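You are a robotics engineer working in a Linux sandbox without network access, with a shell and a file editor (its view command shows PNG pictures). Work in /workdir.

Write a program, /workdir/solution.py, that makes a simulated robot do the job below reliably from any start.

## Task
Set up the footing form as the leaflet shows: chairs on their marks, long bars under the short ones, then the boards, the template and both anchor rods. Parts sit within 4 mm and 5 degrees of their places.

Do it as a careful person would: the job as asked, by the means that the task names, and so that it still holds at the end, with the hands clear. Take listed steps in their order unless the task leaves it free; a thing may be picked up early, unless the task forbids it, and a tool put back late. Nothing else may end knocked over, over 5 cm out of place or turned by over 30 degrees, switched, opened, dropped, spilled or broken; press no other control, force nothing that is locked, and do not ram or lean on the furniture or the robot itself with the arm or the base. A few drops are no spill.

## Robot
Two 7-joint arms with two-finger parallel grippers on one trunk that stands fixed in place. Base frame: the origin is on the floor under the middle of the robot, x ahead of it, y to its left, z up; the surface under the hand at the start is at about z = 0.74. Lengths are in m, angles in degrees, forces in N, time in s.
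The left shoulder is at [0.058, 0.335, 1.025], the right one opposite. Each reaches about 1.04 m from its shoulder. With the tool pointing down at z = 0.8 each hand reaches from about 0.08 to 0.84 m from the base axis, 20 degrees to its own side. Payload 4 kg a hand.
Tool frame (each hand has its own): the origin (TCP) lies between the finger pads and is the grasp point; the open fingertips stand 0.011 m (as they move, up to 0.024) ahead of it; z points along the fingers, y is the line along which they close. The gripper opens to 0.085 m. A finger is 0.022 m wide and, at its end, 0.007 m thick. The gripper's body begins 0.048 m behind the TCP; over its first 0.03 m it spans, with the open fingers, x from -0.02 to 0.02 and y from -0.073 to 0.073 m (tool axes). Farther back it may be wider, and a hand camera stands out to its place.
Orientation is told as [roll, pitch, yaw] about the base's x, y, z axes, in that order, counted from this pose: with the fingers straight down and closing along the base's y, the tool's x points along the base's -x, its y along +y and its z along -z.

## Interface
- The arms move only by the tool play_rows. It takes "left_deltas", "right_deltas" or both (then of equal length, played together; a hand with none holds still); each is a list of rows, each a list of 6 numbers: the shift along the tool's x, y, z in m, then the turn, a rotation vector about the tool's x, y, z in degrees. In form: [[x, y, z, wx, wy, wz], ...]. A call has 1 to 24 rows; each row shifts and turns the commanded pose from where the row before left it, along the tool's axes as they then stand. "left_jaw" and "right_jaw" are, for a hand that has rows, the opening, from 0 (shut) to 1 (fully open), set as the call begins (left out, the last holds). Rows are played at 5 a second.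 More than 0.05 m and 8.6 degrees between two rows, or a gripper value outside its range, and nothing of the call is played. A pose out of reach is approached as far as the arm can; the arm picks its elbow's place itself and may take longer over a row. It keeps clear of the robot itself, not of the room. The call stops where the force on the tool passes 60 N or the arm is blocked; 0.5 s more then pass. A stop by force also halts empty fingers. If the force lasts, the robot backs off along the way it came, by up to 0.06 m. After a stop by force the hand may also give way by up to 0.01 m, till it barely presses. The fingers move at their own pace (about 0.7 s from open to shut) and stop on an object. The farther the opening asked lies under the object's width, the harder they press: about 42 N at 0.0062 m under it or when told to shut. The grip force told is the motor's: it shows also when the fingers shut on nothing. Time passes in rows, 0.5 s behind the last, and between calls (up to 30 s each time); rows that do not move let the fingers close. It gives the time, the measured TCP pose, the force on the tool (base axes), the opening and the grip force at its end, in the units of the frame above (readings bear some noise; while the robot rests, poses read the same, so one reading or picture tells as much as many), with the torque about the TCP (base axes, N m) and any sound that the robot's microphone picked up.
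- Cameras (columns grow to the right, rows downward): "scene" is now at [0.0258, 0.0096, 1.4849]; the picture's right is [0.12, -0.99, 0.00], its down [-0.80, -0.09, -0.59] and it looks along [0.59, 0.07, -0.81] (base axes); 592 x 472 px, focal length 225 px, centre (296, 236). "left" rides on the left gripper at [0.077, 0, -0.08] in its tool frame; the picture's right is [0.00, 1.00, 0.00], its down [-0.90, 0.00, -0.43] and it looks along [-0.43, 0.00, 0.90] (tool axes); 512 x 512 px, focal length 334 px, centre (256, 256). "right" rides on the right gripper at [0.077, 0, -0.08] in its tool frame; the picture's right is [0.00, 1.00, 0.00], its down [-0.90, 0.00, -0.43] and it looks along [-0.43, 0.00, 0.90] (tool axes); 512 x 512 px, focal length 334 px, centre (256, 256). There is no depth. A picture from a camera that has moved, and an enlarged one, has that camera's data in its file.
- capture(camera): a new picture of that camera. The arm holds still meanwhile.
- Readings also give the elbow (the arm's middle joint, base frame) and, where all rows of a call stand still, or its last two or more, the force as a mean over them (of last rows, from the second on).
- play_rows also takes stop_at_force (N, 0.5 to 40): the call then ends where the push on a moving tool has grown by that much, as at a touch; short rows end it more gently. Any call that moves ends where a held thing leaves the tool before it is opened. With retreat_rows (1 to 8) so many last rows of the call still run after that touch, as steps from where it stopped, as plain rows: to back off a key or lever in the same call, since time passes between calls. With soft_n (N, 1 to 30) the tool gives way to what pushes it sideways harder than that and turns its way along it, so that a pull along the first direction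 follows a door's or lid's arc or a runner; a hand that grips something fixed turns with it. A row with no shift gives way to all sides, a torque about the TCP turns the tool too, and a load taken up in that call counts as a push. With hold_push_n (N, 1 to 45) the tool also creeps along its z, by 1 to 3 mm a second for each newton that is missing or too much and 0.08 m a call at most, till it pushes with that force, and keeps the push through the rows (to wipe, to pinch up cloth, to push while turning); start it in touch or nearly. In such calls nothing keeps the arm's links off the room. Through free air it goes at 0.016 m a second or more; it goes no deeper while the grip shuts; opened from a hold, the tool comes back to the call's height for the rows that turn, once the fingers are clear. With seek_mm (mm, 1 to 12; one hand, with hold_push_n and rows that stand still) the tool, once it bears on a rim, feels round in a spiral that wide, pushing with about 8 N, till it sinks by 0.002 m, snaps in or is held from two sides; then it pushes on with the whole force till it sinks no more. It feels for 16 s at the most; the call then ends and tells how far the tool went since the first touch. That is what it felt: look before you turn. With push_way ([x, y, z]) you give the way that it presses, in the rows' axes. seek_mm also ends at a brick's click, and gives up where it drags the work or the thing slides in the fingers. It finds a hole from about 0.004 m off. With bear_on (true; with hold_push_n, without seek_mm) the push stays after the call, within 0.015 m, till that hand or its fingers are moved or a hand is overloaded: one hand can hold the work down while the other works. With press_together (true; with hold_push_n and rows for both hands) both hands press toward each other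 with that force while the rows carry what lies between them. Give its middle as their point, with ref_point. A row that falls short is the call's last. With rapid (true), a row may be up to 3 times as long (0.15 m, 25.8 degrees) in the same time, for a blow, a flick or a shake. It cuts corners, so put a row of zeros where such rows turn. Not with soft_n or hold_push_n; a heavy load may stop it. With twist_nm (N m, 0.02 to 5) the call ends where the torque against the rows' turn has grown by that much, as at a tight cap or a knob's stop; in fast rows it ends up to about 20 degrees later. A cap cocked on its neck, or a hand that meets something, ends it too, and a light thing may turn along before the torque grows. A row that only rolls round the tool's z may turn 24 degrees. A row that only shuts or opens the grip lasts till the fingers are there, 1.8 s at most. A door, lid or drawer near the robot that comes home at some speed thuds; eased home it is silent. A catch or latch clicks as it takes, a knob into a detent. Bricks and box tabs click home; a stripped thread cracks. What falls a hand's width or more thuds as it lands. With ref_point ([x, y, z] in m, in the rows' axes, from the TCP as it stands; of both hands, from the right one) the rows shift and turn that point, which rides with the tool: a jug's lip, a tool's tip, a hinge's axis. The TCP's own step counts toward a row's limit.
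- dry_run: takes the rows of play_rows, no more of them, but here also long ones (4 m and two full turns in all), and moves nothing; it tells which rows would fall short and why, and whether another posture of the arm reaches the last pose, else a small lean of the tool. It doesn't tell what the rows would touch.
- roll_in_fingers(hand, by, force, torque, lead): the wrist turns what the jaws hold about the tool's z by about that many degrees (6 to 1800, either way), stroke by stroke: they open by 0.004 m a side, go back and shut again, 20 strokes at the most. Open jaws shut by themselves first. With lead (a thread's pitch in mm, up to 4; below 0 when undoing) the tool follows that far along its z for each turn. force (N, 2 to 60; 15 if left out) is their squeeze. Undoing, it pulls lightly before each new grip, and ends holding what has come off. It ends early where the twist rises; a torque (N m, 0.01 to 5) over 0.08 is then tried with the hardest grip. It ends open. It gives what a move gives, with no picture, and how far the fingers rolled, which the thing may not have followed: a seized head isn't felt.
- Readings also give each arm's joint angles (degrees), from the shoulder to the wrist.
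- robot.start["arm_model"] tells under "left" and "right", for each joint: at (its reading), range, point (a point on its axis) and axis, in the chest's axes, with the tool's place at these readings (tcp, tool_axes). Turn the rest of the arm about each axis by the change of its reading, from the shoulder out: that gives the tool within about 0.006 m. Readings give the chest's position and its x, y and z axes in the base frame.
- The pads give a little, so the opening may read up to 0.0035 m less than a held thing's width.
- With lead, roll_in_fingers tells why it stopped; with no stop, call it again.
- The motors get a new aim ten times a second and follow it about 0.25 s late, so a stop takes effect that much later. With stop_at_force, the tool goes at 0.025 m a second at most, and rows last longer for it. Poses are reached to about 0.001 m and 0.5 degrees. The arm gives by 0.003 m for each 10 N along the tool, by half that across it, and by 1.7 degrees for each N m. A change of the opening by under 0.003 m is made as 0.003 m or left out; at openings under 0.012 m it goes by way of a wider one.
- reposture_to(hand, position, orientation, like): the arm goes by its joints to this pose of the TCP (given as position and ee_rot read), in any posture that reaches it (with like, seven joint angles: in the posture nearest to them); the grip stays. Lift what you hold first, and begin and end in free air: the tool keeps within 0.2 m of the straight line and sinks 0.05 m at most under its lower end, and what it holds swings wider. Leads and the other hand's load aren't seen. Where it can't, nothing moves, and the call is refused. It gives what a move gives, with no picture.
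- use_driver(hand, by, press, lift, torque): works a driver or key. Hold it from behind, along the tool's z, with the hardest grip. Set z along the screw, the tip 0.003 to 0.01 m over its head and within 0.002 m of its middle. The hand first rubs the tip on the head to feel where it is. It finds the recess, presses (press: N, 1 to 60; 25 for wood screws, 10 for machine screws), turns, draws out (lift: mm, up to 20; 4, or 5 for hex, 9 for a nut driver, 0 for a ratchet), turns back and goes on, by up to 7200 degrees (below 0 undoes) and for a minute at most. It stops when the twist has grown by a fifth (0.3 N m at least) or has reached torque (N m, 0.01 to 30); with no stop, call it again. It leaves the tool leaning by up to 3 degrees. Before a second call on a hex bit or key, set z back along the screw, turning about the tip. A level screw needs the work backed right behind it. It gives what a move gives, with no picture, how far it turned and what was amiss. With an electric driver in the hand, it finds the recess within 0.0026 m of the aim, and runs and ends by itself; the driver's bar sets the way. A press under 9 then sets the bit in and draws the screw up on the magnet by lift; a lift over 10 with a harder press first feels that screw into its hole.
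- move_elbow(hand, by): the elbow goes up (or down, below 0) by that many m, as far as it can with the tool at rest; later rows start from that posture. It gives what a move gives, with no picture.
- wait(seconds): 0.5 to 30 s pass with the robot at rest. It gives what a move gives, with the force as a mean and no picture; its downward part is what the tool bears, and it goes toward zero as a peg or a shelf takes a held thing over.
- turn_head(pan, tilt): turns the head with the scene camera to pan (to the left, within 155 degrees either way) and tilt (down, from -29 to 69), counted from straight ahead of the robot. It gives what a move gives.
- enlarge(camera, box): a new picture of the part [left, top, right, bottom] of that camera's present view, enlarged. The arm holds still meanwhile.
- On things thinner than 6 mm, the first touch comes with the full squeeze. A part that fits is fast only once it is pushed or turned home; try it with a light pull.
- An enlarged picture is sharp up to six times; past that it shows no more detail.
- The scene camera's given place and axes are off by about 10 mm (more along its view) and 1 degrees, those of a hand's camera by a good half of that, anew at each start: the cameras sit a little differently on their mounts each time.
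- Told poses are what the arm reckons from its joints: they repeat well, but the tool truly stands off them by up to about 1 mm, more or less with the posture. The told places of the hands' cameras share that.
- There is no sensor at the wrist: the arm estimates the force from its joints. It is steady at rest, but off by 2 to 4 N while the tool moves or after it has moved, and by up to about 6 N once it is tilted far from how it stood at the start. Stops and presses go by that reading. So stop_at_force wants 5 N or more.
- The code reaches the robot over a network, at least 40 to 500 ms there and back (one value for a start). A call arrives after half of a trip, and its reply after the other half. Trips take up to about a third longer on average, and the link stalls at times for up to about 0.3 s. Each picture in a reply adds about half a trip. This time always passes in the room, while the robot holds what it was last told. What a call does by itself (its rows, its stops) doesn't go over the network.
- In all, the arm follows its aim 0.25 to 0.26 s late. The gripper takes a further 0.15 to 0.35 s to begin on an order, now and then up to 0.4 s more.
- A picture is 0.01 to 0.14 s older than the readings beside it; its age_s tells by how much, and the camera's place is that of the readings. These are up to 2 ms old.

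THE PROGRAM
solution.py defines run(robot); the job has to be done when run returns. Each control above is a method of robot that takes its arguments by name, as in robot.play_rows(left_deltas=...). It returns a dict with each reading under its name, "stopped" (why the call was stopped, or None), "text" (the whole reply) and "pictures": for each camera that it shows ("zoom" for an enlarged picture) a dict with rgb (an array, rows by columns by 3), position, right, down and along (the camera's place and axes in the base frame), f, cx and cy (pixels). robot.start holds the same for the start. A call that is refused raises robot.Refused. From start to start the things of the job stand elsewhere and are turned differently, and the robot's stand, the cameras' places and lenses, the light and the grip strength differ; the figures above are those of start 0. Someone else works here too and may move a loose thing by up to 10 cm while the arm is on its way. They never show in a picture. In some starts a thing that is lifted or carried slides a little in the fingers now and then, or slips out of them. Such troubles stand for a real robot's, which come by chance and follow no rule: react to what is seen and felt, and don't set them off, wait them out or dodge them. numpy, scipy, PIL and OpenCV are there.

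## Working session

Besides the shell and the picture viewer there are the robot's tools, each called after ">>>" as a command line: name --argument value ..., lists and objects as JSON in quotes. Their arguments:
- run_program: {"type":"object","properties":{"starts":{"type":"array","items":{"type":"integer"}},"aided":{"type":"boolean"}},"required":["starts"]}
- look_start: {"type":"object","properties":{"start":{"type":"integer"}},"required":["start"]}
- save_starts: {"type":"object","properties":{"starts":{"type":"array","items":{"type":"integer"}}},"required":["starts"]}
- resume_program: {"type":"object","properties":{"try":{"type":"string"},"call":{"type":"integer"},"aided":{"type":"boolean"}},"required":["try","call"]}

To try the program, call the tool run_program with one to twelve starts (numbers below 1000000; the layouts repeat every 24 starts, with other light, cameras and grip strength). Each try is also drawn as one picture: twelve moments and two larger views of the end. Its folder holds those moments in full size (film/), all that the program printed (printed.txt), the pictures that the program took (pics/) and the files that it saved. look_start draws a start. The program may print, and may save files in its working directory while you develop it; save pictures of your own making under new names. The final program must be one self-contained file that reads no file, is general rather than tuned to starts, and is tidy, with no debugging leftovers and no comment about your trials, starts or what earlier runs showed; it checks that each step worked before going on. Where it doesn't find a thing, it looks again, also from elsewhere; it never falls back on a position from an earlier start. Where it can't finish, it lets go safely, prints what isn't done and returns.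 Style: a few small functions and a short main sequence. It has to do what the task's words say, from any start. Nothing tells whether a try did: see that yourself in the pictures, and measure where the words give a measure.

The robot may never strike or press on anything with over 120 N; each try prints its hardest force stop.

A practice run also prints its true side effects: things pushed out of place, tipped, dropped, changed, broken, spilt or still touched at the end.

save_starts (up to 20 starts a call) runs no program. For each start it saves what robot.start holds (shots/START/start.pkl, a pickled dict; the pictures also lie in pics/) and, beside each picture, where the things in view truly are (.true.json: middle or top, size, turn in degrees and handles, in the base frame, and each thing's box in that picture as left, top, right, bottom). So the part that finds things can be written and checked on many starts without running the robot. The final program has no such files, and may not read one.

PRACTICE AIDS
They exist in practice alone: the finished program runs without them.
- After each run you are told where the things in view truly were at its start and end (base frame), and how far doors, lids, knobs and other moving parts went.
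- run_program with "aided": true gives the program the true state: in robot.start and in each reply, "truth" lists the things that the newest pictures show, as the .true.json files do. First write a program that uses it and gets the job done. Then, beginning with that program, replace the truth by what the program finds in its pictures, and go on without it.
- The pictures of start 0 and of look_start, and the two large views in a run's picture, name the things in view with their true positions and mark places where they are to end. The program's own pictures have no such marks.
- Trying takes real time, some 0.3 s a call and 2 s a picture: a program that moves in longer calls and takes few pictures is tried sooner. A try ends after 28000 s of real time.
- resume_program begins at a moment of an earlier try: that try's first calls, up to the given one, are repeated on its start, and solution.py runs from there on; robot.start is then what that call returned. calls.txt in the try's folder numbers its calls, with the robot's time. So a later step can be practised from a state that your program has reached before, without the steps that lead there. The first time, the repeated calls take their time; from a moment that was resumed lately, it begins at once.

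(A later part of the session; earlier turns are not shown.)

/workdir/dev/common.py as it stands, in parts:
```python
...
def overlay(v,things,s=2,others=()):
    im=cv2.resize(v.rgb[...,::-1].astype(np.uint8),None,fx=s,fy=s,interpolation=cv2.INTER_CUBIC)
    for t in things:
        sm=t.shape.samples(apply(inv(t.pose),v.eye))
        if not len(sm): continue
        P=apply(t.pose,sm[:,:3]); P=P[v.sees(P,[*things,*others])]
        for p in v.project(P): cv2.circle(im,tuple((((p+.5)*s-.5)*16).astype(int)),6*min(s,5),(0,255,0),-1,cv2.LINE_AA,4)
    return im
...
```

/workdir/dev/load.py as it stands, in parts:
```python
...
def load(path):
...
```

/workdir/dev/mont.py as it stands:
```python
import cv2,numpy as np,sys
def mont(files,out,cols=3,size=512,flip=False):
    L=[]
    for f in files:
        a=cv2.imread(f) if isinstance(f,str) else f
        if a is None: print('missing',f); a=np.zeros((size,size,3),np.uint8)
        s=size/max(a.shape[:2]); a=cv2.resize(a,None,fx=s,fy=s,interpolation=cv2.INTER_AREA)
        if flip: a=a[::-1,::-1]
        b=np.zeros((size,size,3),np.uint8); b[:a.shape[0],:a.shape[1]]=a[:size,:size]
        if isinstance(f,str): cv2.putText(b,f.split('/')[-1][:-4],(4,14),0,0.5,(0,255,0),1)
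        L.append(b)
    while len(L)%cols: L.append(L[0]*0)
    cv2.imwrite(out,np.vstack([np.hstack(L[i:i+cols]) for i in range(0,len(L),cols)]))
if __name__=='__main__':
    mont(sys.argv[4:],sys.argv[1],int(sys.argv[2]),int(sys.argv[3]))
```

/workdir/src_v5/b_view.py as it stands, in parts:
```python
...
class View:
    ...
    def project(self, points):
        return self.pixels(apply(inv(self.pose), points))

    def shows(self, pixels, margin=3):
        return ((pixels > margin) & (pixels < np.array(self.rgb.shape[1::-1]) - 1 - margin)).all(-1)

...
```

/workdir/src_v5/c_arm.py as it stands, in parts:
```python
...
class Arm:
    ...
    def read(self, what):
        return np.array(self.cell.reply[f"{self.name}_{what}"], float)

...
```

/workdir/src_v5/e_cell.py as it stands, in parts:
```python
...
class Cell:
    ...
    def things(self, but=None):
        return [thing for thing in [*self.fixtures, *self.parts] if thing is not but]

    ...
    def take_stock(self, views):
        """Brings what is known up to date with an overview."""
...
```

```bash
cd /workdir && cat src/b_view.py; cat dev/common.py; cat dev/load.py; cat dev/t21.py; cat dev/t7.py
```

```text
# ---------------------------------------------------------------- pictures and edge fitting

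class View:
    """A picture, the pose of its camera, and the parts of the robot that may be in the way."""

    def __init__(self, picture, pose, blockers=(), tint=0.0):
        self.rgb, self.tint, self.cues = picture["rgb"].astype(np.float32), tint, {}
        self.focal, self.centre = picture["f"], np.array([picture["cx"], picture["cy"]]) - 0.5
        self.pose, self.blockers = pose, blockers

    @property
    def eye(self):
        return self.pose[:3, 3]

    @cached_property
    def redness(self):
        """A picture in which only the chairs stand out, whatever light falls on them."""
        rgb = self.rgb / np.float32(np.exp(self.tint))
        return np.maximum(300 * (rgb[..., :1] - rgb[..., 1:2]) / (rgb.sum(2, keepdims=True) + 25), 25).repeat(3, 2)

    def pixels(self, seen):
        """Of points in the camera's frame."""
        return seen[..., :2] / np.maximum(seen[..., 2:], 1e-3) * self.focal + self.centre

    def project(self, points):
        return self.pixels(apply(inv(self.pose), points))

    def shows(self, pixels, margin=3):
        return ((pixels > margin) & (pixels < np.array(self.rgb.shape[1::-1]) - 1 - margin)).all(-1)

    def sees(self, points, things=()):
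        clear = self.shows(self.project(points))
        for thing in [*self.blockers, *things]:
            clear[clear] = ~thing.hides(points[clear], self.eye)
        return clear

    def free(self, things, level):
        """A mask of the pixels in which nothing known stands over that level."""
        mask = np.zeros(self.rgb.shape[:2], np.float32)
        mask[2:-2, 2:-2] = 1
        for thing in [*self.blockers, *things]:
            for corners in thing.corners.reshape(-1, 8, 3):
                seen = apply(inv(self.pose), np.maximum(corners, (-np.inf, -np.inf, level)))
                if corners[:, 2].max() > level and seen[:, 2].min() > 0.01:
                    cv2.fillConvexPoly(mask, cv2.convexHull(np.int32(self.pixels(seen).round())), 0)
        return mask


def told_pose(picture):
    axes = Rotation.from_matrix(np.c_[picture["right"], picture["down"], picture["along"]])
    return frame(picture["position"], axes.as_rotvec())


def lookup(image, pixels):
    pixels = pixels.astype(np.float32)
    return cv2.remap(image, pixels[..., 0], pixels[..., 1], cv2.INTER_LINEAR, borderMode=cv2.BORDER_REPLICATE)


class Trace:
    """The edge samples of a thing that a view shows, and the picture's edges next to them."""

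    def __init__(self, view, thing, others):
        eye = apply(inv(thing.pose), view.eye)
        samples = thing.shape.samples(eye)
        rays = samples[:, :3] - eye
        across = np.cross(unit(rays), samples[:, 3:6])
        apart = norm(across, axis=1) * thing.shape.spacing * view.focal / norm(rays, axis=1)
        keep = np.diff(np.cumsum(np.minimum(apart / 2, 1)) // 1, prepend=0) > 0
        self.view, self.image, self.vagueness, self.sided = view, view.rgb, thing.shape.vagueness, thing.kind != "rod"
        if thing.kind == "chair":
            beyond = [apply(thing.pose, eye + 2 * (rays + side * unit(across))) for side in both(0.001)]
            left, right = (thing.hides(points, view.eye) for points in beyond)
            samples[:, 6:], keep, self.image = unit(across) * (right - 0.5)[:, None], keep & (left != right), view.redness
        self.samples = samples[keep][view.sees(apply(thing.pose, samples[keep, :3]), [thing, *others])]
        self.points, self.met = self.samples[:, :3], np.zeros(len(self.samples), bool)

    def search(self, seen_pose, width):
        """Looks across each sample for the strongest few edges within about that distance."""
        def pixels(offsets):
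            return self.view.pixels(apply(seen_pose, self.points + 1e-4 * offsets))
        scale = self.view.focal / apply(seen_pose, self.points)[:, 2]
        self.width, self.slack = np.clip(round(width * np.median(scale)), 3, 45), np.maximum(0.00035 * scale, 0.7)
        self.origin = pixels(0)
        tangent = unit(pixels(self.samples[:, 3:6]) - self.origin)
        self.normal = tangent[:, ::-1] * (1, -1)
        side = np.sign(((pixels(self.samples[:, 6:]) - self.origin) * self.normal).sum(1))
        self.swell, polarity = side * np.hypot(0.4, self.vagueness * scale), (side * self.sided)[:, None]
        steps = np.arange(-self.width - 3, self.width + 3.1, 0.5)
        across = self.origin[:, None] + steps[:, None] * self.normal[:, None]
        colours = sum(lookup(self.image, across + k * tangent[:, None]) for k in (-2, -1, 0, 1, 2)) / 5
        slope = 2 * gaussian_filter1d(colours, 1.5, axis=1, order=1)
        strength = np.where(polarity, polarity * slope.mean(2), norm(slope, axis=2) / 1.73)
        left, middle, right = strength[:, 4:-6], strength[:, 5:-5], strength[:, 6:-4]
        peaks = np.where((middle > left) & (middle >= right), middle, 0)
        fine = steps[5:-5] + 0.25 * (left - right) / np.minimum(left - 2 * middle + right, -1e-6)
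        best = np.argsort(-peaks, axis=1)[:, :4]
        peaks = np.take_along_axis(peaks, best, 1)
        self.found = np.take_along_axis(fine, best, 1)
        self.weight = np.clip((peaks - 1.5) / 5, 0, 1) * np.clip(peaks / (0.5 * peaks[:, :1] + 1e-6), 0, 1)

    def offsets(self, seen_pose):
        return ((self.view.pixels(apply(seen_pose, self.points)) - self.origin) * self.normal).sum(1)

    def pull(self, offsets, narrowing):
        """How far each sample lies from its likely edge, and the weight of that."""
        spread = np.maximum(self.width / narrowing, self.slack)
        misses = self.found - offsets[:, None]
        likely = self.weight * np.exp(-0.5 * (misses / spread[:, None]) ** 2)
        total = likely.sum(1)
        miss, sure = (likely * misses).sum(1) / (total + 1e-9), total / (total + 0.2)
        self.met = (sure > 0.4) & (abs(miss) < 1.7 * self.slack)
        return miss, sure / np.maximum(spread, 1) ** 2


def align(pairs, arrange, sigma, widths):
    """Finds the parameters, each with its prior spread, that lay the models on the pictures' edges.

    pairs holds (view, thing, other things); arrange gives, for each pair, the thing's pose in the
    camera's frame. The bright parts of each pair may also look a little swollen or shrunk.
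    Returns the parameters and the last trace of each pair.
    """
    sigma = np.array(sigma, float)
    values = np.zeros(len(sigma))
    for width in widths:
        poses = arrange(values)
        traces = [Trace(view, thing.moved(view.pose @ pose), others) for (view, thing, others), pose in zip(pairs, poses)]
        live = [(i, trace) for i, trace in enumerate(traces) if len(trace.points)]
        if not live:
            break
        for i, trace in live:
            trace.search(poses[i], width)

        def offsets(parameters):
            moved = arrange(parameters)
            return np.concatenate([trace.offsets(moved[i]) for i, trace in live])

        slopes = np.stack([offsets(values + step) / 1e-5 for step in 1e-5 * np.eye(len(sigma))], 1)
        slopes = np.hstack([slopes, block_diag(*[trace.swell[:, None] for _, trace in live])])
        begun, firmness = np.r_[values, np.zeros(len(live))], np.r_[sigma ** -2, np.ones(len(live))]
        cuts, change = np.cumsum([len(trace.points) for _, trace in live])[:-1], np.zeros(len(begun))
        for narrowing in np.geomspace(2, 6, 8):
            now = np.split(slopes @ change, cuts)
            misses, weights = np.hstack([trace.pull(part, narrowing) for (_, trace), part in zip(live, now)])
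            normal = slopes.T @ (weights[:, None] * slopes) + np.diag(firmness)
            change += np.linalg.solve(normal, slopes.T @ (weights * misses) - firmness * (begun + change))
        values = values + change[:len(sigma)]
    return values, traces


def refine(thing, views, others, sigma, anchors=(), pivot=None, widths=(0.008, 0.003)):
    """The thing fitted to the views. It may move as sigma says, in the pivot's axes or its own.

    Each view may be a little off; the anchors, things whose poses are known, set it right.
    """
    pivot, centre = thing.pose if pivot is None else pivot, frame(thing.middle)
    held, backs = inv(pivot) @ thing.pose, [inv(view.pose) @ centre for view in views]
    pairs = [(view, thing, others) for view in views]
    pairs += [(view, anchor, [thing, *others]) for anchor in anchors for view in views]

    def arrange(values):
        cameras = [back @ nudge(six) @ frame(-thing.middle) for back, six in zip(backs, values[6:].reshape(-1, 6))]
        poses = [pivot @ nudge(values) @ held] + [anchor.pose for anchor in anchors]
        return [camera @ pose for pose in poses for camera in cameras]

    jitter = [0.001] * 3 + [0.002] * 3 if anchors else [0.0005, 0.0005, 0.001] + [0.0005] * 3
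    values, traces = align(pairs, arrange, [*sigma, *jitter * len(views)], widths)
    fitted = thing.moved(pivot @ nudge(values) @ held)
    met = np.concatenate([trace.met for trace in traces[:len(views)]])
    lengthwise = np.concatenate([abs(trace.samples[:, 3]) > 0.7 for trace in traces[:len(views)]])
    shares = [met[group].mean() for group in (lengthwise, ~lengthwise) if group.sum() >= 5]
    fitted.share, fitted.count = np.mean(shares or 0), len(met)
    return fitted

NAMES={'bar chair':'chair','long rebar':'long bar','short rebar':'short bar','short form board':'short board','long form board':'long board','anchor template':'template','anchor rod':'rod','footing leaflet':'leaflet'}
def err(t,T):
    c=t.middle; m=[x for x in T if NAMES.get(x['name'],x['name'])==t.kind]
    if not m: return f'{t.kind} {np.round(c,3)} y{yaw_of(t.pose)/DEG:.0f} s{t.share:.2f}'
    x=min(m,key=lambda x:norm(c-x['centre'])); per=90 if t.kind=='chair' else 180
    dy=(yaw_of(t.pose)/DEG-x['yaw']-(90 if t.kind=='rod' else 0)+per/2)%per-per/2
    return f"{t.kind} {np.round((c-x['centre'])*1000,1)} dy{dy:.1f} s{t.share:.2f}/{t.count}"
def overlay(v,things,s=2,others=()):
    im=cv2.resize(v.rgb[...,::-1].astype(np.uint8),None,fx=s,fy=s,interpolation=cv2.INTER_CUBIC)
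    for t in things:
        sm=t.shape.samples(apply(inv(t.pose),v.eye))
        if not len(sm): continue
        P=apply(t.pose,sm[:,:3]); P=P[v.sees(P,[*things,*others])]
        for p in v.project(P): cv2.circle(im,tuple((((p+.5)*s-.5)*16).astype(int)),6*min(s,5),(0,255,0),-1,cv2.LINE_AA,4)
    return im
def pack(v): return dict(rgb=v.rgb.astype(np.uint8),f=v.focal,cx=v.centre[0]+.5,cy=v.centre[1]+.5,pose=v.pose,tint=v.tint,blockers=[(b.kind,b.pose,b.shape.boxes,b.shape.cylinders) for b in v.blockers])
def show_plan(p):
    def st(s):
        h,l=heading_and_lean(s.tool); return f"c{s.cost:.1f} lean{norm(l)/DEG:.0f} tw{p.arm.twist(s.tool)/DEG:.0f} L{norm(p.arm.span(s.tool)):.3f} o{s.opening*1000:.0f}"
    return f"{p.arm.name[0]} {p.cost:.1f} g{np.round(p.grip.tool[[0,2],3]*1000)} [{st(p.pick)}] [{st(p.place)}]"
import pickle,sys,glob,time
sys.path.insert(0,'/workdir/dev')
from mont import mont
for f in sorted(glob.glob('/workdir/src/*.py')): exec(compile(open(f).read(),f,'exec'))
exec(open('/workdir/dev/common.py').read())
def unpack(d):
    bl=[]
    if d['rgb'].ndim<3: d['rgb']=cv2.imdecode(d['rgb'],1)
    for k,p,b,cy in d['blockers']:
        sh=Shape(); sh.boxes=b; sh.cylinders=[x[:3] for x in cy]; bl.append(Thing(k,p,sh))
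    return View(d,d['pose'],bl,d['tint'])
def load(path):
    import os
    if os.path.isdir(path): path+='/data.pkl' if os.path.exists(path+'/data.pkl') else '/data0.pkl'
    V,T,S,B,*more=pickle.load(open(path,'rb'))
    c=Cell(type('R',(),{'start':S})()); c.base=Thing('casting board',B); c.slots=form_slots(B)
    if more:
        c.fixtures,c.parts=[[Thing(k,p) for k,p in L] for L in more[:2]]; c.setbacks=more[2]
        for slot in c.slots: slot.part=next((p for p in c.parts if slot.holds(p)),None)
    return c,[unpack(d) for d in V],T
def loadm(path):
    d,part,others,anchors,pivot,T=pickle.load(open(path,'rb'))
    mk=lambda L:[Thing(k,p) for k,p in L]
    return [unpack(x) for x in d],mk(part)[0],mk(others),mk(anchors),pivot,T
def stock(n):
    S,F,P,B=pickle.load(open(f'/workdir/stock/{n}.pkl','rb')); c=Cell(type('R',(),{'start':S})())
    c.fixtures,c.parts=[[Thing(k,p) for k,p in L] for L in (F,P)]; c.base=c.fixtures[0]; c.slots=form_slots(c.base.pose); c.bench=B
    return c
exec(open('dev/load.py').read())
for p in sys.argv[1:]:
    c,vs,T=load(p); t0=time.time(); old=list(c.parts); c.take_stock(vs)
    print(p,f'{time.time()-t0:.0f}s missing',[k for k in PARTS if c.missing(k)])
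    for t in c.parts:
        if not any(t is o for o in old): print('   new',err(t,T),'up',t.pose[2,:3].round(2))
exec(open('dev/load.py').read())
def move_part(c,part,goals,put):
    P=plans(c,c.arms,part,goals,c.things(but=part),5); stage=put.__qualname__.startswith('set_aside')
    if stage or P[0].cost>9: print('   STAGE' if stage else '  ',part.kind,part.at.round(2),show_plan(P[0]))
    if stage: part.pose=lying_flat(part.moved(P[0].place.part)).pose
    else:
        arm=P[0].arm; goal=nearest_likeness(part.moved(P[0].place.part),put.__closure__[1].cell_contents.goal())
        if 'board' in part.kind:
            arm.load=part.moved(inv(P[0].grip.tool)); t=[misfit(part.moved(tool_for(arm,raised(goal,h))@arm.load.pose),goal)[1]/DEG for h in (0,.018,.033,.05)]; arm.load=None
            if max(t)>.1: print('      tilts',part.kind,np.round(t,1))
        part.pose=goal
    return None,part
def inspect(c,arm,part,goal): part.pose=goal
if __name__=='__main__':
  for n in sys.argv[1:]:
    if n.isdigit(): c=stock(int(n))
    else: c,vs,T=load(n); c.take_stock(vs)
    print('layout',n); t1=time.time()
    try: build(c)
    except Setback as e: print('  SETBACK',e)
    print(f'  plan {time.time()-t1:.0f}s')
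```

```bash
cd /workdir && for s in 111 102; do echo "== $s"; grep -E "SETBACK|NOT DOWN|not filled|EXC|play failed|SOUND|ASIDE|PUT AWAY|stock" runs/019_start$s/log.txt | cut -c1-230 | head -24; done; ls runs/019_start107/film
```

```text
== 111
[152s c78] stock 13 4 ['rod'] 94 91 88 93 97 92 92 93 77 100 98 89 97
[152s c78] SETBACK in look_round not all parts are to be seen ['casting board [-7.4  0.9 14.1] dy0.4 s1.00/568', 'rod [-163.4  343.2   96.6] dy-52.5 s0.18/266'] #1
[255s c124] stock 14 4 ['rod'] 94 91 88 93 97 92 92 93 77 100 98 89 97 90
[255s c124] SETBACK in look_round not all parts are to be seen ['casting board [-7.4  0.9 14.1] dy0.4 s1.00/568', 'rod [-163.5  340.3  100.2] dy-56.6 s0.14/426'] #2
[357s c169] stock 14 4 ['rod'] 94 91 88 93 97 92 92 93 77 100 98 89 97 90
[496s c235] SETBACK in recheck the long bar is not where it should be ['rod block [ 0.74  -0.185  0.76 ] y91 s1.00', 'long bar [ 25.3 -87.    0.3] dy1.8 s0.00/116'] #12
[569s c282] stock 15 4 [] 94 91 88 93 97 92 93 100 98 97 90 0 0 91 75
[674s c329]    play failed right stopped in row 13 (right hand): the held thing left the tool; the commanded pose is now th [0.1257 0.3394] [48.2 39.7 18.4 75.9 -8.7 45.7 -8.7] [0.6 0.4 0.4]
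[674s c329]    SOUND ['heard: thud']
[674s c329] SETBACK in insert the right arm did not get there ['bar rest [ 0.57  -0.207  0.751] y86 s0.68', 'long bar [-1.4 -3.   0.3] dy-0.8 s1.00/90'] #19
[752s c378] stock 13 4 ['chair', 'rod'] 94 91 88 93 97 100 98 97 90 0 0 91 84
[830s c408] SETBACK in fill no chair is to be seen ['casting board [ 0.1  0.5 -1.1] dy-0.2 s0.97/750', 'chair [ 0.4 -1.  -0. ] dy-0.4 s0.72/282'] #24
[907s c457] stock 14 4 ['rod'] 94 91 88 93 97 100 98 97 90 0 0 91 0 67
[907s c457] ASIDE chair
[907s c457] SETBACK in set_aside there is no way to move the chair ['casting board [ 0.1  0.5 -1.1] dy-0.2 s0.97/750', 'rod [-161.4  341.4   91.3] dy-49.7 s0.20/408'] #25
[1004s c502] stock 14 4 ['rod'] 94 91 88 93 97 100 98 97 90 0 0 91 0 67
[1004s c502] ASIDE chair
[1004s c502] SETBACK in set_aside there is no way to move the chair ['casting board [ 0.1  0.5 -1.1] dy-0.2 s0.97/750', 'rod [-162.4  340.1   96.1] dy-57.9 s0.16/421'] #26
[1100s c545] stock 15 4 [] 94 91 88 93 97 100 98 97 90 0 0 91 0 67 87
[1100s c545] ASIDE chair
[1100s c545] SETBACK in set_aside there is no way to move the chair ['casting board [ 0.1  0.5 -1.1] dy-0.2 s0.97/750', 'rod [0.6 0.1 0.1] dy0.1 s0.87/478'] #27
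[1190s c590] stock 15 4 [] 94 91 88 93 97 100 98 97 90 0 0 91 0 67 87
[1190s c590] ASIDE chair
[1190s c590] SETBACK in set_aside there is no way to move the chair ['casting board [ 0.1  0.5 -1.1] dy-0.2 s0.97/750', 'rod [-1.2 -0.6  0.1] dy-0.1 s0.92/447'] #28
== 102
[170s c80] stock 15 4 [] 93 94 83 93 98 95 96 93 92 99 99 90 87 96 92
[658s c332] ASIDE rod
[743s c360] not filled short board
[848s c426] not filled short board
[947s c487]   NOT DOWN [-0.1 -2.  35.9] [ 1.6 -2.5  2.1]
[968s c500]   NOT DOWN [-0.   0.6 39.6] [-1.1 -1.3  5.9]
[984s c509]   NOT DOWN [-0.1  0.  42. ] [-1.4  0.1 -1.9]
[1002s c519]   NOT DOWN [-0.8 -3.7 35.4] [-0.8 -3.3  2.6]
[1022s c531]   NOT DOWN [-0.9 -0.7 41.9] [-1.5 -0.8 -2.1]
[1058s c550] SETBACK in inspect the short board seems to have been pushed from its place ['casting board [ 0.1  0.6 -1.1] dy0.4 s0.96/362', 'short board [-0.3  0.4  0.3] dy-0.0 s0.89/401'] #71
[1145s c598] stock 15 4 [] 83 98 96 0 0 0 0 0 0 0 0 0 0 0 0
[1145s c598] ASIDE long board
[1200s c622] not filled short board
[1332s c701]    play failed left stopped in row 3 (left hand): the held thing left the tool; the commanded pose is now the  [0.0017 0.004 ] [-53.3  36.8 -37.5  77.1  27.1  48.7 -10.1] [-0.3 -0.2  0.6]
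[1332s c701] SETBACK in insert the left arm did not get there ['long board [-0.2  0.5  0.1] dy0.2 s1.00/12', 'long board [0.9 1.1 0.1] dy0.9 s0.83/100'] #85
[1414s c751] stock 15 4 [] 83 98 96 0 0 0 0 0 0 0 0 0 0 0 64
[1497s c789] ASIDE long board
[1510s c793] SETBACK in recheck the long board is not where it should be ['template [-3.   2.4  0.1] dy0.6 s0.80/54', 'long board [ 18.9   3.2 -10.8] dy0.8 s0.34/125'] #92
[1597s c841] stock 15 4 [] 98 96 0 0 0 0 0 0 0 0 0 0 0 0 78
[1597s c841] ASIDE long board
[1658s c865] not filled long board
[1672s c872] SETBACK in recheck the long board is not where it should be ['template [0.3 1.9 0.1] dy0.1 s0.88/212', 'long board [-28.7 -17.7 -26.9] dy-0.9 s0.26/123'] #96
[1753s c919] stock 15 4 [] 98 96 0 0 0 0 0 0 0 0 0 0 0 0 75
[1753s c919] ASIDE long board
00_0s.png
01_48s.png
02_100s.png
03_183s.png
04_282s.png
05_434s.png
06_596s.png
07_779s.png
08_961s.png
09_1187s.png
10_1464s.png
11_1701s.png
```

View /workdir/runs/019_start116/o001_setback.jpg

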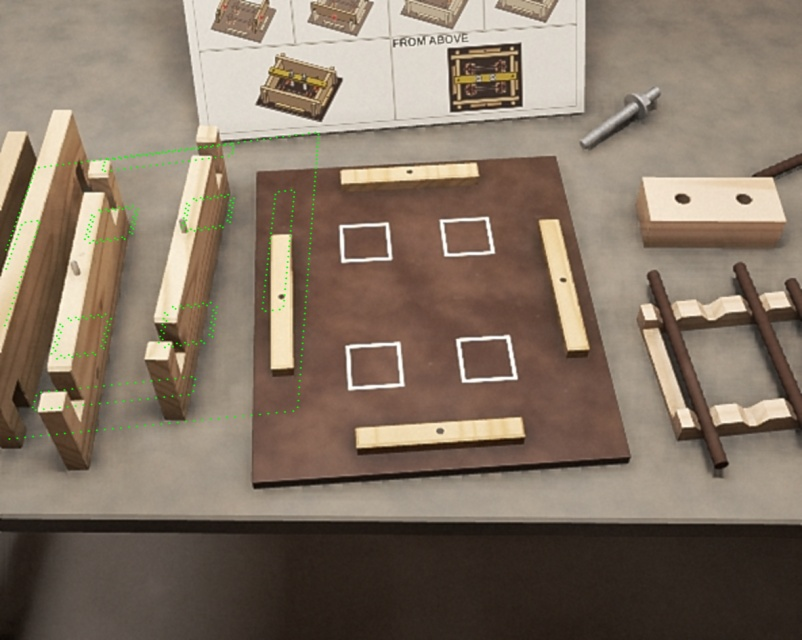

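```bash
cd /workdir && cat > dev/t22.py <<'EOF'
exec(open('dev/load.py').read())
# crops round a point from all survey views
p=sys.argv[1]; P=np.array([float(x) for x in sys.argv[2:5]]); R=float(sys.argv[5]) if len(sys.argv)>5 else 0.09
c,vs,T=load(p); ims=[]
if len(sys.argv)>6: c.take_stock(vs)
for v in vs:
    px=v.project(P)
    if not v.shows(px,20): continue
    h=int(R*v.focal/norm(v.eye-P)); im=overlay(v,c.parts if len(sys.argv)>6 else [],2,c.things())
    im=cv2.getRectSubPix(im,(4*h,4*h),tuple(map(float,px*2))); ims.append(cv2.resize(im,(400,400),interpolation=cv2.INTER_AREA))
ims=ims[:8]
while len(ims)%4: ims.append(np.zeros_like(ims[0]))
cv2.imwrite('/tmp/crop.jpg' if 'OUT' not in __import__('os').environ else __import__('os').environ['OUT'],np.vstack([np.hstack(ims[i:i+4]) for i in range(0,len(ims),4)]))
print([t for t in T if norm(np.array(t['centre'])-P)<0.03])
EOF
ls runs/019_start107/data* runs/019_start111/data* runs/019_start113/data* runs/019_start102/data* | tr '\n' ' ' | cut -c1-600; echo
OUT=/tmp/c107.jpg python dev/t22.py runs/019_start107/data3.pkl 0.611 0.004 0.758 0.13 & OUT=/tmp/c111.jpg python dev/t22.py runs/019_start111/data6.pkl 0.649 -0.025 0.769 0.1 & OUT=/tmp/c113.jpg python dev/t22.py runs/019_start113/data3.pkl 0.773 0.227 0.769 0.1 & OUT=/tmp/c102.jpg python dev/t22.py runs/019_start102/data2.pkl 0.66 0.52 0.76 0.22; wait
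python - <<'EOF'
import cv2,numpy as np
ims=[cv2.imread(f'/tmp/c{n}.jpg')[:400] for n in (107,111,113,102)]
cv2.imwrite('/tmp/crop.jpg',np.vstack(ims))
EOF
```

```text
runs/019_start102/data0.pkl runs/019_start102/data1.pkl runs/019_start102/data10.pkl runs/019_start102/data11.pkl runs/019_start102/data12.pkl runs/019_start102/data13.pkl runs/019_start102/data14.pkl runs/019_start102/data15.pkl runs/019_start102/data16.pkl runs/019_start102/data17.pkl runs/019_start102/data18.pkl runs/019_start102/data19.pkl runs/019_start102/data2.pkl runs/019_start102/data3.pkl runs/019_start102/data4.pkl runs/019_start102/data5.pkl runs/019_start102/data6.pkl runs/019_start102/data7.pkl runs/019_start102/data8.pkl runs/019_start102/data9.pkl runs/019_start107/data0.pkl ru

[]
[{'name': 'bar chair', 'centre': [0.649, -0.025, 0.769], 'size': [0.04, 0.04, 0.06], 'yaw': -178.0, 'tilt': 97, 'foot_top_z': [0.746, 0.792]}]
[{'name': 'short rebar', 'centre': [0.611, 0.004, 0.758], 'size': [0.16, 0.013, 0.013], 'yaw': 1.0, 'tilt': 157, 'foot_top_z': [0.75, 0.767]}]
[{'name': 'bar chair', 'centre': [0.773, 0.227, 0.769], 'size': [0.04, 0.04, 0.06], 'yaw': -73.0, 'tilt': 97, 'foot_top_z': [0.746, 0.792]}]
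```

View /tmp/crop.jpg

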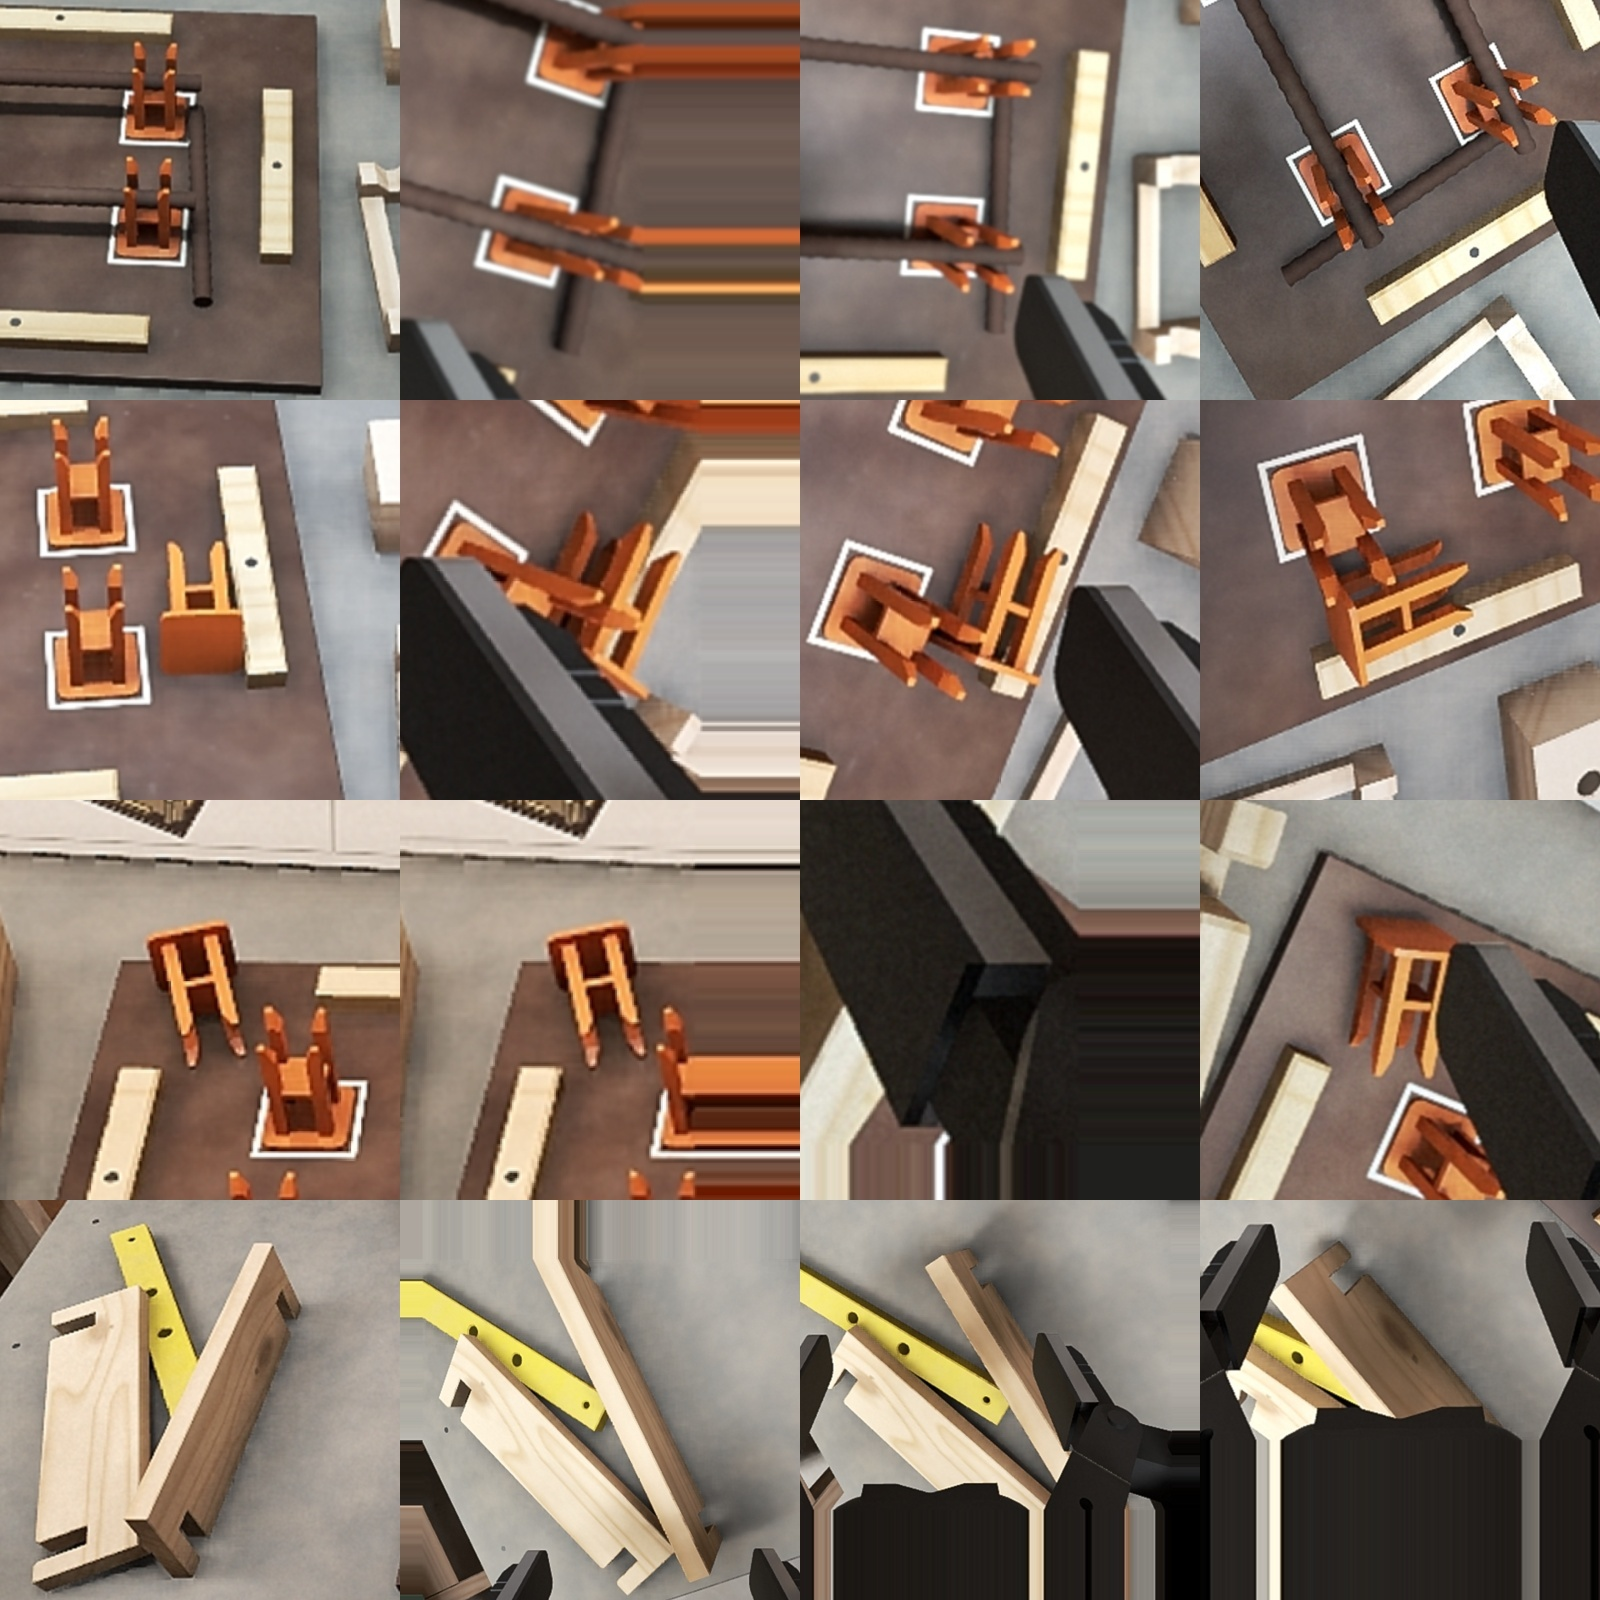

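```bash
cd /workdir && grep -n "" runs/019_start102/log.txt | sed -n '/1145s/,/2300s/p' | cut -c1-210 | head -70
```

```text
155:[1145s c598] stock 15 4 [] 83 98 96 0 0 0 0 0 0 0 0 0 0 0 0
156:[1145s c598] FILL short board [ 0.63  -0.023  0.752]
157:[1145s c598] ASIDE long board
158:[1162s c602]   look long board [ 0.6  0.1 -1.1] dy1.0 s1.00/127 0/0 0/0 88/129 0/0 #72
159:[1162s c603]  plan long board [0.73  0.118 0.752] l 1.0 g[-4. 87.] [c0.7 lean25 tw-80 L0.676 o37] [c0.2 lean25 tw-9 L0.523 o37]
160:[1166s c606]   look long board [ 0.3  0.1 -1.1] dy0.8 s0.97/98 0/0 0/0 93/90 0/0 #73
161:[1166s c607]  plan long board [0.73  0.118 0.752] l 1.0 g[-4. 87.] [c0.7 lean25 tw-80 L0.676 o37] [c0.2 lean25 tw-9 L0.523 o37]
162:[1190s c618]   look long board [-0.2  0.9  0.1] dy0.4 s0.89/27 100/220 #74
163:[1194s c619]   let go at [0.6206 0.6589 0.7469] F [0.2 0.2 0. ]
164:[1200s c622] not filled short board
165:[1200s c622] FILL short board [ 0.63  -0.023  0.752]
166:[1212s c628]   look short board [ 0.8 -0.4  0.2] dy-0.0 s0.91/164 100/33 62/106 #75
167:[1212s c629]  plan short board [ 0.626 -0.023  0.752] r 0.0 g[-3. 87.] [c0.0 lean15 tw-31 L0.587 o37] [c0.0 lean15 tw-30 L0.589 o37]
168:[1216s c632]   look short board [ 0.6 -0.1  0.2] dy-0.1 s0.90/121 100/15 66/71 #76
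169:[1216s c633]  plan short board [ 0.626 -0.022  0.752] r 0.0 g[-3. 87.] [c0.0 lean15 tw-31 L0.587 o37] [c0.0 lean15 tw-30 L0.589 o37]
170:[1233s c643]   track short board [-0.5  1.1 -0.5] dy-0.4 s0.82/279 fits 1 inhand [-1.3 -0.5  0.9] [-0.1  0.1 -0.2] open 0.0187 #77
171:[1238s c645]    sink to 5: at 5.3 off [-0.3 -0.3] ang 0.1 [ 0.1  0.2 -0.7] 
172:[1240s c646]    sink to -2: at -1.2 off [0.2 0.1] ang 0.1 [0.5 0.1 1.6] 
173:[1240s c646]   let go at [ 0.63   -0.0228  0.7505] F [0.5 0.1 1.6]
174:[1250s c653]   inspect short board [-0.1  0.6  0.5] dy0.1 s0.84/484 off [-0.1 -0.3  0. ] [0. 0. 0.] others 89 89 92 98 86 77 69 60 #78
175:[1250s c653] FILL short board [0.619 0.25  0.752]
176:[1266s c659]   look short board [0.1 1.2 0.4] dy0.3 s0.80/157  #79
177:[1266s c660]  plan short board [0.613 0.25  0.752] l 0.0 g[-3. 87.] [c0.0 lean15 tw14 L0.495 o37] [c0.0 lean15 tw13 L0.501 o37]
178:[1270s c663]   look short board [0.1 1.2 0.4] dy0.4 s0.82/128  #80
179:[1270s c664]  plan short board [0.613 0.25  0.752] l 0.0 g[-3. 87.] [c0.0 lean15 tw14 L0.495 o37] [c0.0 lean15 tw13 L0.501 o37]
180:[1287s c674]   track short board [ 0.5  0.6 -0.3] dy-0.2 s0.81/316 fits 1 inhand [ 0.7  0.4 -0. ] [-0.5 -0.3  0.2] open 0.0187 #81
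181:[1293s c676]    sink to 5: at 5.4 off [-0.2 -0.3] ang 0.4 [-0.4  1.1 -0.5] 
182:[1295s c677]    sink to -2: at 0.2 off [ 0.3 -0.3] ang 0.2 [-0.1  0.7  1.7] 
183:[1295s c677]   let go at [0.6197 0.2493 0.7521] F [-0.1  0.7  1.7]
184:[1304s c684]   inspect short board [0.5 0.  0.4] dy0.3 s0.87/512 off [ 0.  -0.1 -0. ] [-0.  -0.   0.1] others 87 86 92 92 90 77 50 61 100 #82
185:[1304s c684] FILL long board [0.736 0.118 0.752]
186:[1311s c688]   look long board [0.9 1.2 0.1] dy0.8 s0.91/128 100/30 100/236 #83
187:[1311s c689]  plan long board [0.621 0.66  0.74 ] l 1.1 g[-4. 87.] [c0.0 lean25 tw-9 L0.524 o37] [c1.0 lean25 tw-81 L0.685 o37]
188:[1315s c692]   look long board [0.9 1.1 0.1] dy0.9 s0.83/100 100/12 100/221 #84
189:[1315s c693]  plan long board [0.621 0.66  0.74 ] l 1.1 g[-4. 87.] [c0.0 lean25 tw-9 L0.524 o37] [c1.0 lean25 tw-81 L0.685 o37]
190:[1332s c701]    play failed left stopped in row 3 (left hand): the held thing left the tool; the commanded pose is now the  [0.0017 0.004 ] [-53.3  36.8 -37.5  77.1  27.1  48.7 -10.1] [-0.3 -0.2  0.6]
191:[1332s c701] SETBACK in insert the left arm did not get there ['long board [-0.2  0.5  0.1] dy0.2 s1.00/12', 'long board [0.9 1.1 0.1] dy0.9 s0.83/100'] #85
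192:[1414s c751] stock 15 4 [] 83 98 96 0 0 0 0 0 0 0 0 0 0 0 64
193:[1414s c751] FILL long board [0.736 0.118 0.752]
194:[1434s c755]   look long board [0.9 0.6 0.1] dy0.3 s0.98/122 83/289 64/169 #86
195:[1434s c756]  plan long board [0.641 0.481 0.74 ] l 1.4 g[-5. 87.] [c0.3 lean35 tw-19 L0.430 o37] [c0.8 lean35 tw-85 L0.676 o37]
196:[1438s c759]   look long board [0.6 0.9 0.1] dy0.5 s0.94/115 92/243 62/124 #87
197:[1438s c760]  plan long board [0.641 0.481 0.74 ] l 1.4 g[-5. 87.] [c0.4 lean35 tw-19 L0.429 o37] [c0.8 lean35 tw-85 L0.676 o37]
198:[1461s c771]   track long board [ 0.2  0.1 -0.7] dy-0.3 s0.85/417 fits 1 inhand [-0.2 -1.1 -0.2] [-0.3  0.   0.5] open 0.0187 #88
199:[1465s c774]   track long board [ 0.5 -0.4  0. ] dy0.2 s0.89/413 fits 1 inhand [-0.3 -1.  -0.5] [-0.4  0.   0.4] open 0.0187 #89
200:[1475s c777]    sink to 33: at 33.1 off [-0.2  1. ] ang 0.2 [-1.3 -0.7 -2.4] 
201:[1475s c779]   track long board [-0.1  0.4 -0.3] dy0.4 s0.87/352 fits 1 inhand [ 0.1 -1.3 -0.3] [-0.1  0.1  0.4] open 0.0187 #90
202:[1480s c780]    sink to 5: at 5.4 off [-0.5  0.7] ang 0.4 [-0.5 -1.5 -1.2] 
203:[1482s c781]    sink to -2: at 0.8 off [-0.2  0.4] ang 0.2 [-1.4 -0.8  2.7] 
204:[1482s c781]   let go at [0.7354 0.1183 0.7524] F [-1.4 -0.8  2.7]
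205:[1497s c789]   inspect long board [0.5 0.5 0. ] dy0.4 s0.93/476 off [ 0.3  0.5 -0. ] [-0.  -0.   0.1] others 88 90 97 98 60 79 46 54 88 84 #91
206:[1497s c789] FILL long board [0.514 0.109 0.752]
207:[1497s c789] ASIDE long board
208:[1510s c793] SETBACK in recheck the long board is not where it should be ['template [-3.   2.4  0.1] dy0.6 s0.80/54', 'long board [ 18.9   3.2 -10.8] dy0.8 s0.34/125'] #92
209:[1597s c841] stock 15 4 [] 98 96 0 0 0 0 0 0 0 0 0 0 0 0 78
210:[1597s c841] FILL long board [0.514 0.109 0.752]
211:[1597s c841] ASIDE long board
212:[1620s c845]   look long board [-0.8  3.3 -0.8] dy2.1 s0.88/168 0/0 #93
213:[1620s c846]  plan long board [0.614 0.652 0.75 ] l 7.3 g[-157.   30.] [c2.3 lean23 tw-83 L0.473 o32] [c3.0 lean55 tw-100 L0.456 o32]
214:[1624s c849]   look long board [-0.6  2.4 -0.8] dy2.7 s0.71/134 0/0 #94
215:[1624s c850]  plan long board [0.614 0.651 0.75 ] l 7.3 g[-157.   30.] [c2.2 lean23 tw-83 L0.474 o32] [c3.0 lean55 tw-100 L0.456 o32]
216:[1648s c861]   look template [-2.1  4.3  0.1] dy0.1 s1.00/17  #95
217:[1651s c862]   let go at [0.6207 0.6202 0.7442] F [-1.4 -1.   2. ]
218:[1658s c865] not filled long board
219:[1658s c865] FILL long board [0.514 0.109 0.752]
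220:[1672s c872] SETBACK in recheck the long board is not where it should be ['template [0.3 1.9 0.1] dy0.1 s0.88/212', 'long board [-28.7 -17.7 -26.9] dy-0.9 s0.26/123'] #96
221:[1753s c919] stock 15 4 [] 98 96 0 0 0 0 0 0 0 0 0 0 0 0 75
222:[1753s c919] FILL long board [0.514 0.109 0.752]
223:[1753s c919] ASIDE long board
224:[1778s c923]   look long board [-1.1  2.6 -0.8] dy0.7 s0.75/168 0/0 #97
```

```bash
cd /workdir && python - <<'EOF'
import pickle
for n in range(1,20):
    V,T,S,B,*m=pickle.load(open(f'runs/019_start102/data{n}.pkl','rb'))
    print(n,[(t['name'][:4],t['centre'],t['yaw'],t.get('tilt')) for t in T if t['centre'][1]>0.3 and 'leaflet' not in t['name']])
EOF
```

```text
1 [('long', [0.64, 0.48, 0.784], 0.0, 0), ('anch', [0.781, 0.607, 0.749], 32.0, 0)]
2 [('long', [0.63, 0.608, 0.76], 20.0, 82), ('long', [0.64, 0.48, 0.784], 0.0, 0), ('anch', [0.781, 0.608, 0.749], 32.0, 0)]
3 [('long', [0.63, 0.608, 0.76], 20.0, 82), ('anch', [0.781, 0.608, 0.749], 32.0, 0)]
4 [('long', [0.64, 0.597, 0.759], 42.0, 77), ('anch', [0.781, 0.608, 0.749], 32.0, 0)]
5 [('long', [0.653, 0.589, 0.761], 45.0, 74), ('anch', [0.782, 0.607, 0.749], 33.0, 0)]
6 [('long', [0.643, 0.598, 0.749], 39.0, 90), ('anch', [0.784, 0.605, 0.749], 34.0, 0)]
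7 [('long', [0.643, 0.598, 0.749], 39.0, 90), ('anch', [0.784, 0.605, 0.749], 34.0, 0)]
8 [('long', [0.641, 0.598, 0.749], 41.0, 90), ('anch', [0.785, 0.604, 0.749], 34.0, 0)]
9 [('long', [0.643, 0.591, 0.749], 39.0, 90), ('anch', [0.785, 0.604, 0.749], 34.0, 0)]
10 [('long', [0.66, 0.586, 0.749], 46.0, 90), ('anch', [0.797, 0.595, 0.749], 41.0, 0)]
11 [('long', [0.666, 0.576, 0.749], 45.0, 90), ('anch', [0.797, 0.595, 0.749], 41.0, 0)]
12 [('long', [0.655, 0.586, 0.749], 46.0, 90), ('anch', [0.797, 0.595, 0.749], 41.0, 0)]
13 [('long', [0.657, 0.588, 0.749], 46.0, 90), ('anch', [0.797, 0.595, 0.749], 41.0, 0)]
14 [('long', [0.644, 0.589, 0.749], 38.0, 90), ('anch', [0.797, 0.595, 0.749], 41.0, 0)]
15 [('long', [0.655, 0.581, 0.749], 41.0, 90), ('anch', [0.797, 0.595, 0.749], 41.0, 0)]
16 [('long', [0.646, 0.588, 0.749], 37.0, 90), ('anch', [0.797, 0.595, 0.749], 41.0, 0)]
17 [('long', [0.645, 0.59, 0.749], 39.0, 90), ('anch', [0.797, 0.595, 0.749], 41.0, 0)]
18 [('long', [0.644, 0.589, 0.749], 38.0, 90), ('anch', [0.797, 0.595, 0.749], 41.0, 0)]
19 [('long', [0.659, 0.586, 0.749], 47.0, 90), ('anch', [0.797, 0.595, 0.749], 41.0, 0)]
```

```bash
cd /workdir && python - <<'EOF'
import cv2,numpy as np,glob
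fs=sorted(glob.glob('runs/019_start102/o09[4-9]*.jpg')+glob.glob('runs/019_start102/o10[0-9]*.jpg'))
print([f[-16:] for f in fs])
ims=[cv2.resize(cv2.imread(f)[:,:640],(400,400),interpolation=cv2.INTER_AREA) for f in fs[:12]]
cv2.imwrite('/tmp/crop.jpg',np.vstack([np.hstack(ims[i:i+4]) for i in range(0,12,4)]))
EOF
grep -n "" runs/019_start102/log.txt | sed -n '224,250p' | cut -c1-210
```

```text
['02/o094_look.jpg', '02/o095_look.jpg', 'o096_setback.jpg', '02/o097_look.jpg', '02/o098_look.jpg', '02/o099_look.jpg', 'o100_setback.jpg', '02/o101_look.jpg', '02/o102_look.jpg', '02/o103_look.jpg', 'o104_setback.jpg', 'o105_setback.jpg', '02/o106_look.jpg', '02/o107_look.jpg', '02/o108_look.jpg', 'o109_setback.jpg']
224:[1778s c923]   look long board [-1.1  2.6 -0.8] dy0.7 s0.75/168 0/0 #97
225:[1778s c924]  plan long board [0.61  0.631 0.747] l 7.0 g[-157.   30.] [c1.9 lean21 tw-57 L0.539 o32] [c3.1 lean55 tw-100 L0.456 o32]
226:[1783s c927]   look long board [-0.8  1.6 -0.8] dy0.6 s0.92/135 0/0 #98
227:[1783s c928]  plan long board [0.61  0.63  0.747] l 7.0 g[-157.   30.] [c1.9 lean21 tw-57 L0.539 o32] [c3.1 lean55 tw-100 L0.456 o32]
228:[1802s c937]   look template [-3.1  3.   0.1] dy0.3 s1.00/17  #99
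229:[1805s c938]   let go at [0.6202 0.62   0.7431] F [-2.2 -0.2  4.7]
230:[1813s c941] not filled long board
231:[1813s c941] FILL long board [0.514 0.109 0.752]
232:[1824s c947] SETBACK in recheck the long board is not where it should be ['template [1.  1.1 0.1] dy1.0 s0.60/166', 'long board [ -8.6   7.  -26.9] dy2.6 s0.23/240'] #100
233:[1915s c997] stock 15 4 [] 98 96 0 0 0 0 0 0 0 0 0 0 0 0 80
234:[1915s c997] FILL long board [0.514 0.109 0.752]
235:[1915s c997] ASIDE long board
236:[1935s c1001]   look long board [-0.5  1.8  4.3] dy1.1 s0.75/164 100/14 #101
237:[1935s c1002]  plan long board [0.623 0.621 0.753] l 7.6 g[-157.   30.] [c1.9 lean18 tw-54 L0.542 o32] [c3.7 lean55 tw-100 L0.456 o32]
238:[1940s c1005]   look long board [ 0.3 -0.3  4.3] dy1.0 s0.87/137 0/0 #102
239:[1940s c1006]  plan long board [0.624 0.619 0.753] l 7.6 g[-157.   30.] [c1.8 lean18 tw-54 L0.542 o32] [c3.7 lean55 tw-100 L0.456 o32]
240:[1960s c1017]   look template [2.1 6.  0.1] dy0.4 s1.00/17  #103
241:[1964s c1018]   let go at [0.6207 0.6203 0.7458] F [-3.  -1.3  3.1]
242:[1971s c1021] not filled long board
243:[1971s c1021] FILL long board [0.514 0.109 0.752]
244:[1982s c1027] SETBACK in recheck the long board is not where it should be ['template [1.3 2.2 0.1] dy0.2 s0.98/213', 'long board [ -7.1   7.3 -24.9] dy-3.1 s0.21/125'] #104
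245:[2064s c1074] stock 15 4 [] 98 96 0 0 0 0 0 0 0 0 0 0 0 0 80
246:[2064s c1074] FILL long board [0.514 0.109 0.752]
247:[2064s c1074] SETBACK in fill the long board does not come to sit ['template [1.3 2.2 0.1] dy0.2 s0.98/213', 'long board [-0.1  1.   0.5] dy0.7 s0.80/873'] #105
248:[2152s c1119] stock 15 4 [] 98 96 0 0 0 0 0 0 0 0 0 0 0 0 80
249:[2152s c1119] FILL long board [0.514 0.109 0.752]
250:[2152s c1119] ASIDE long board
```

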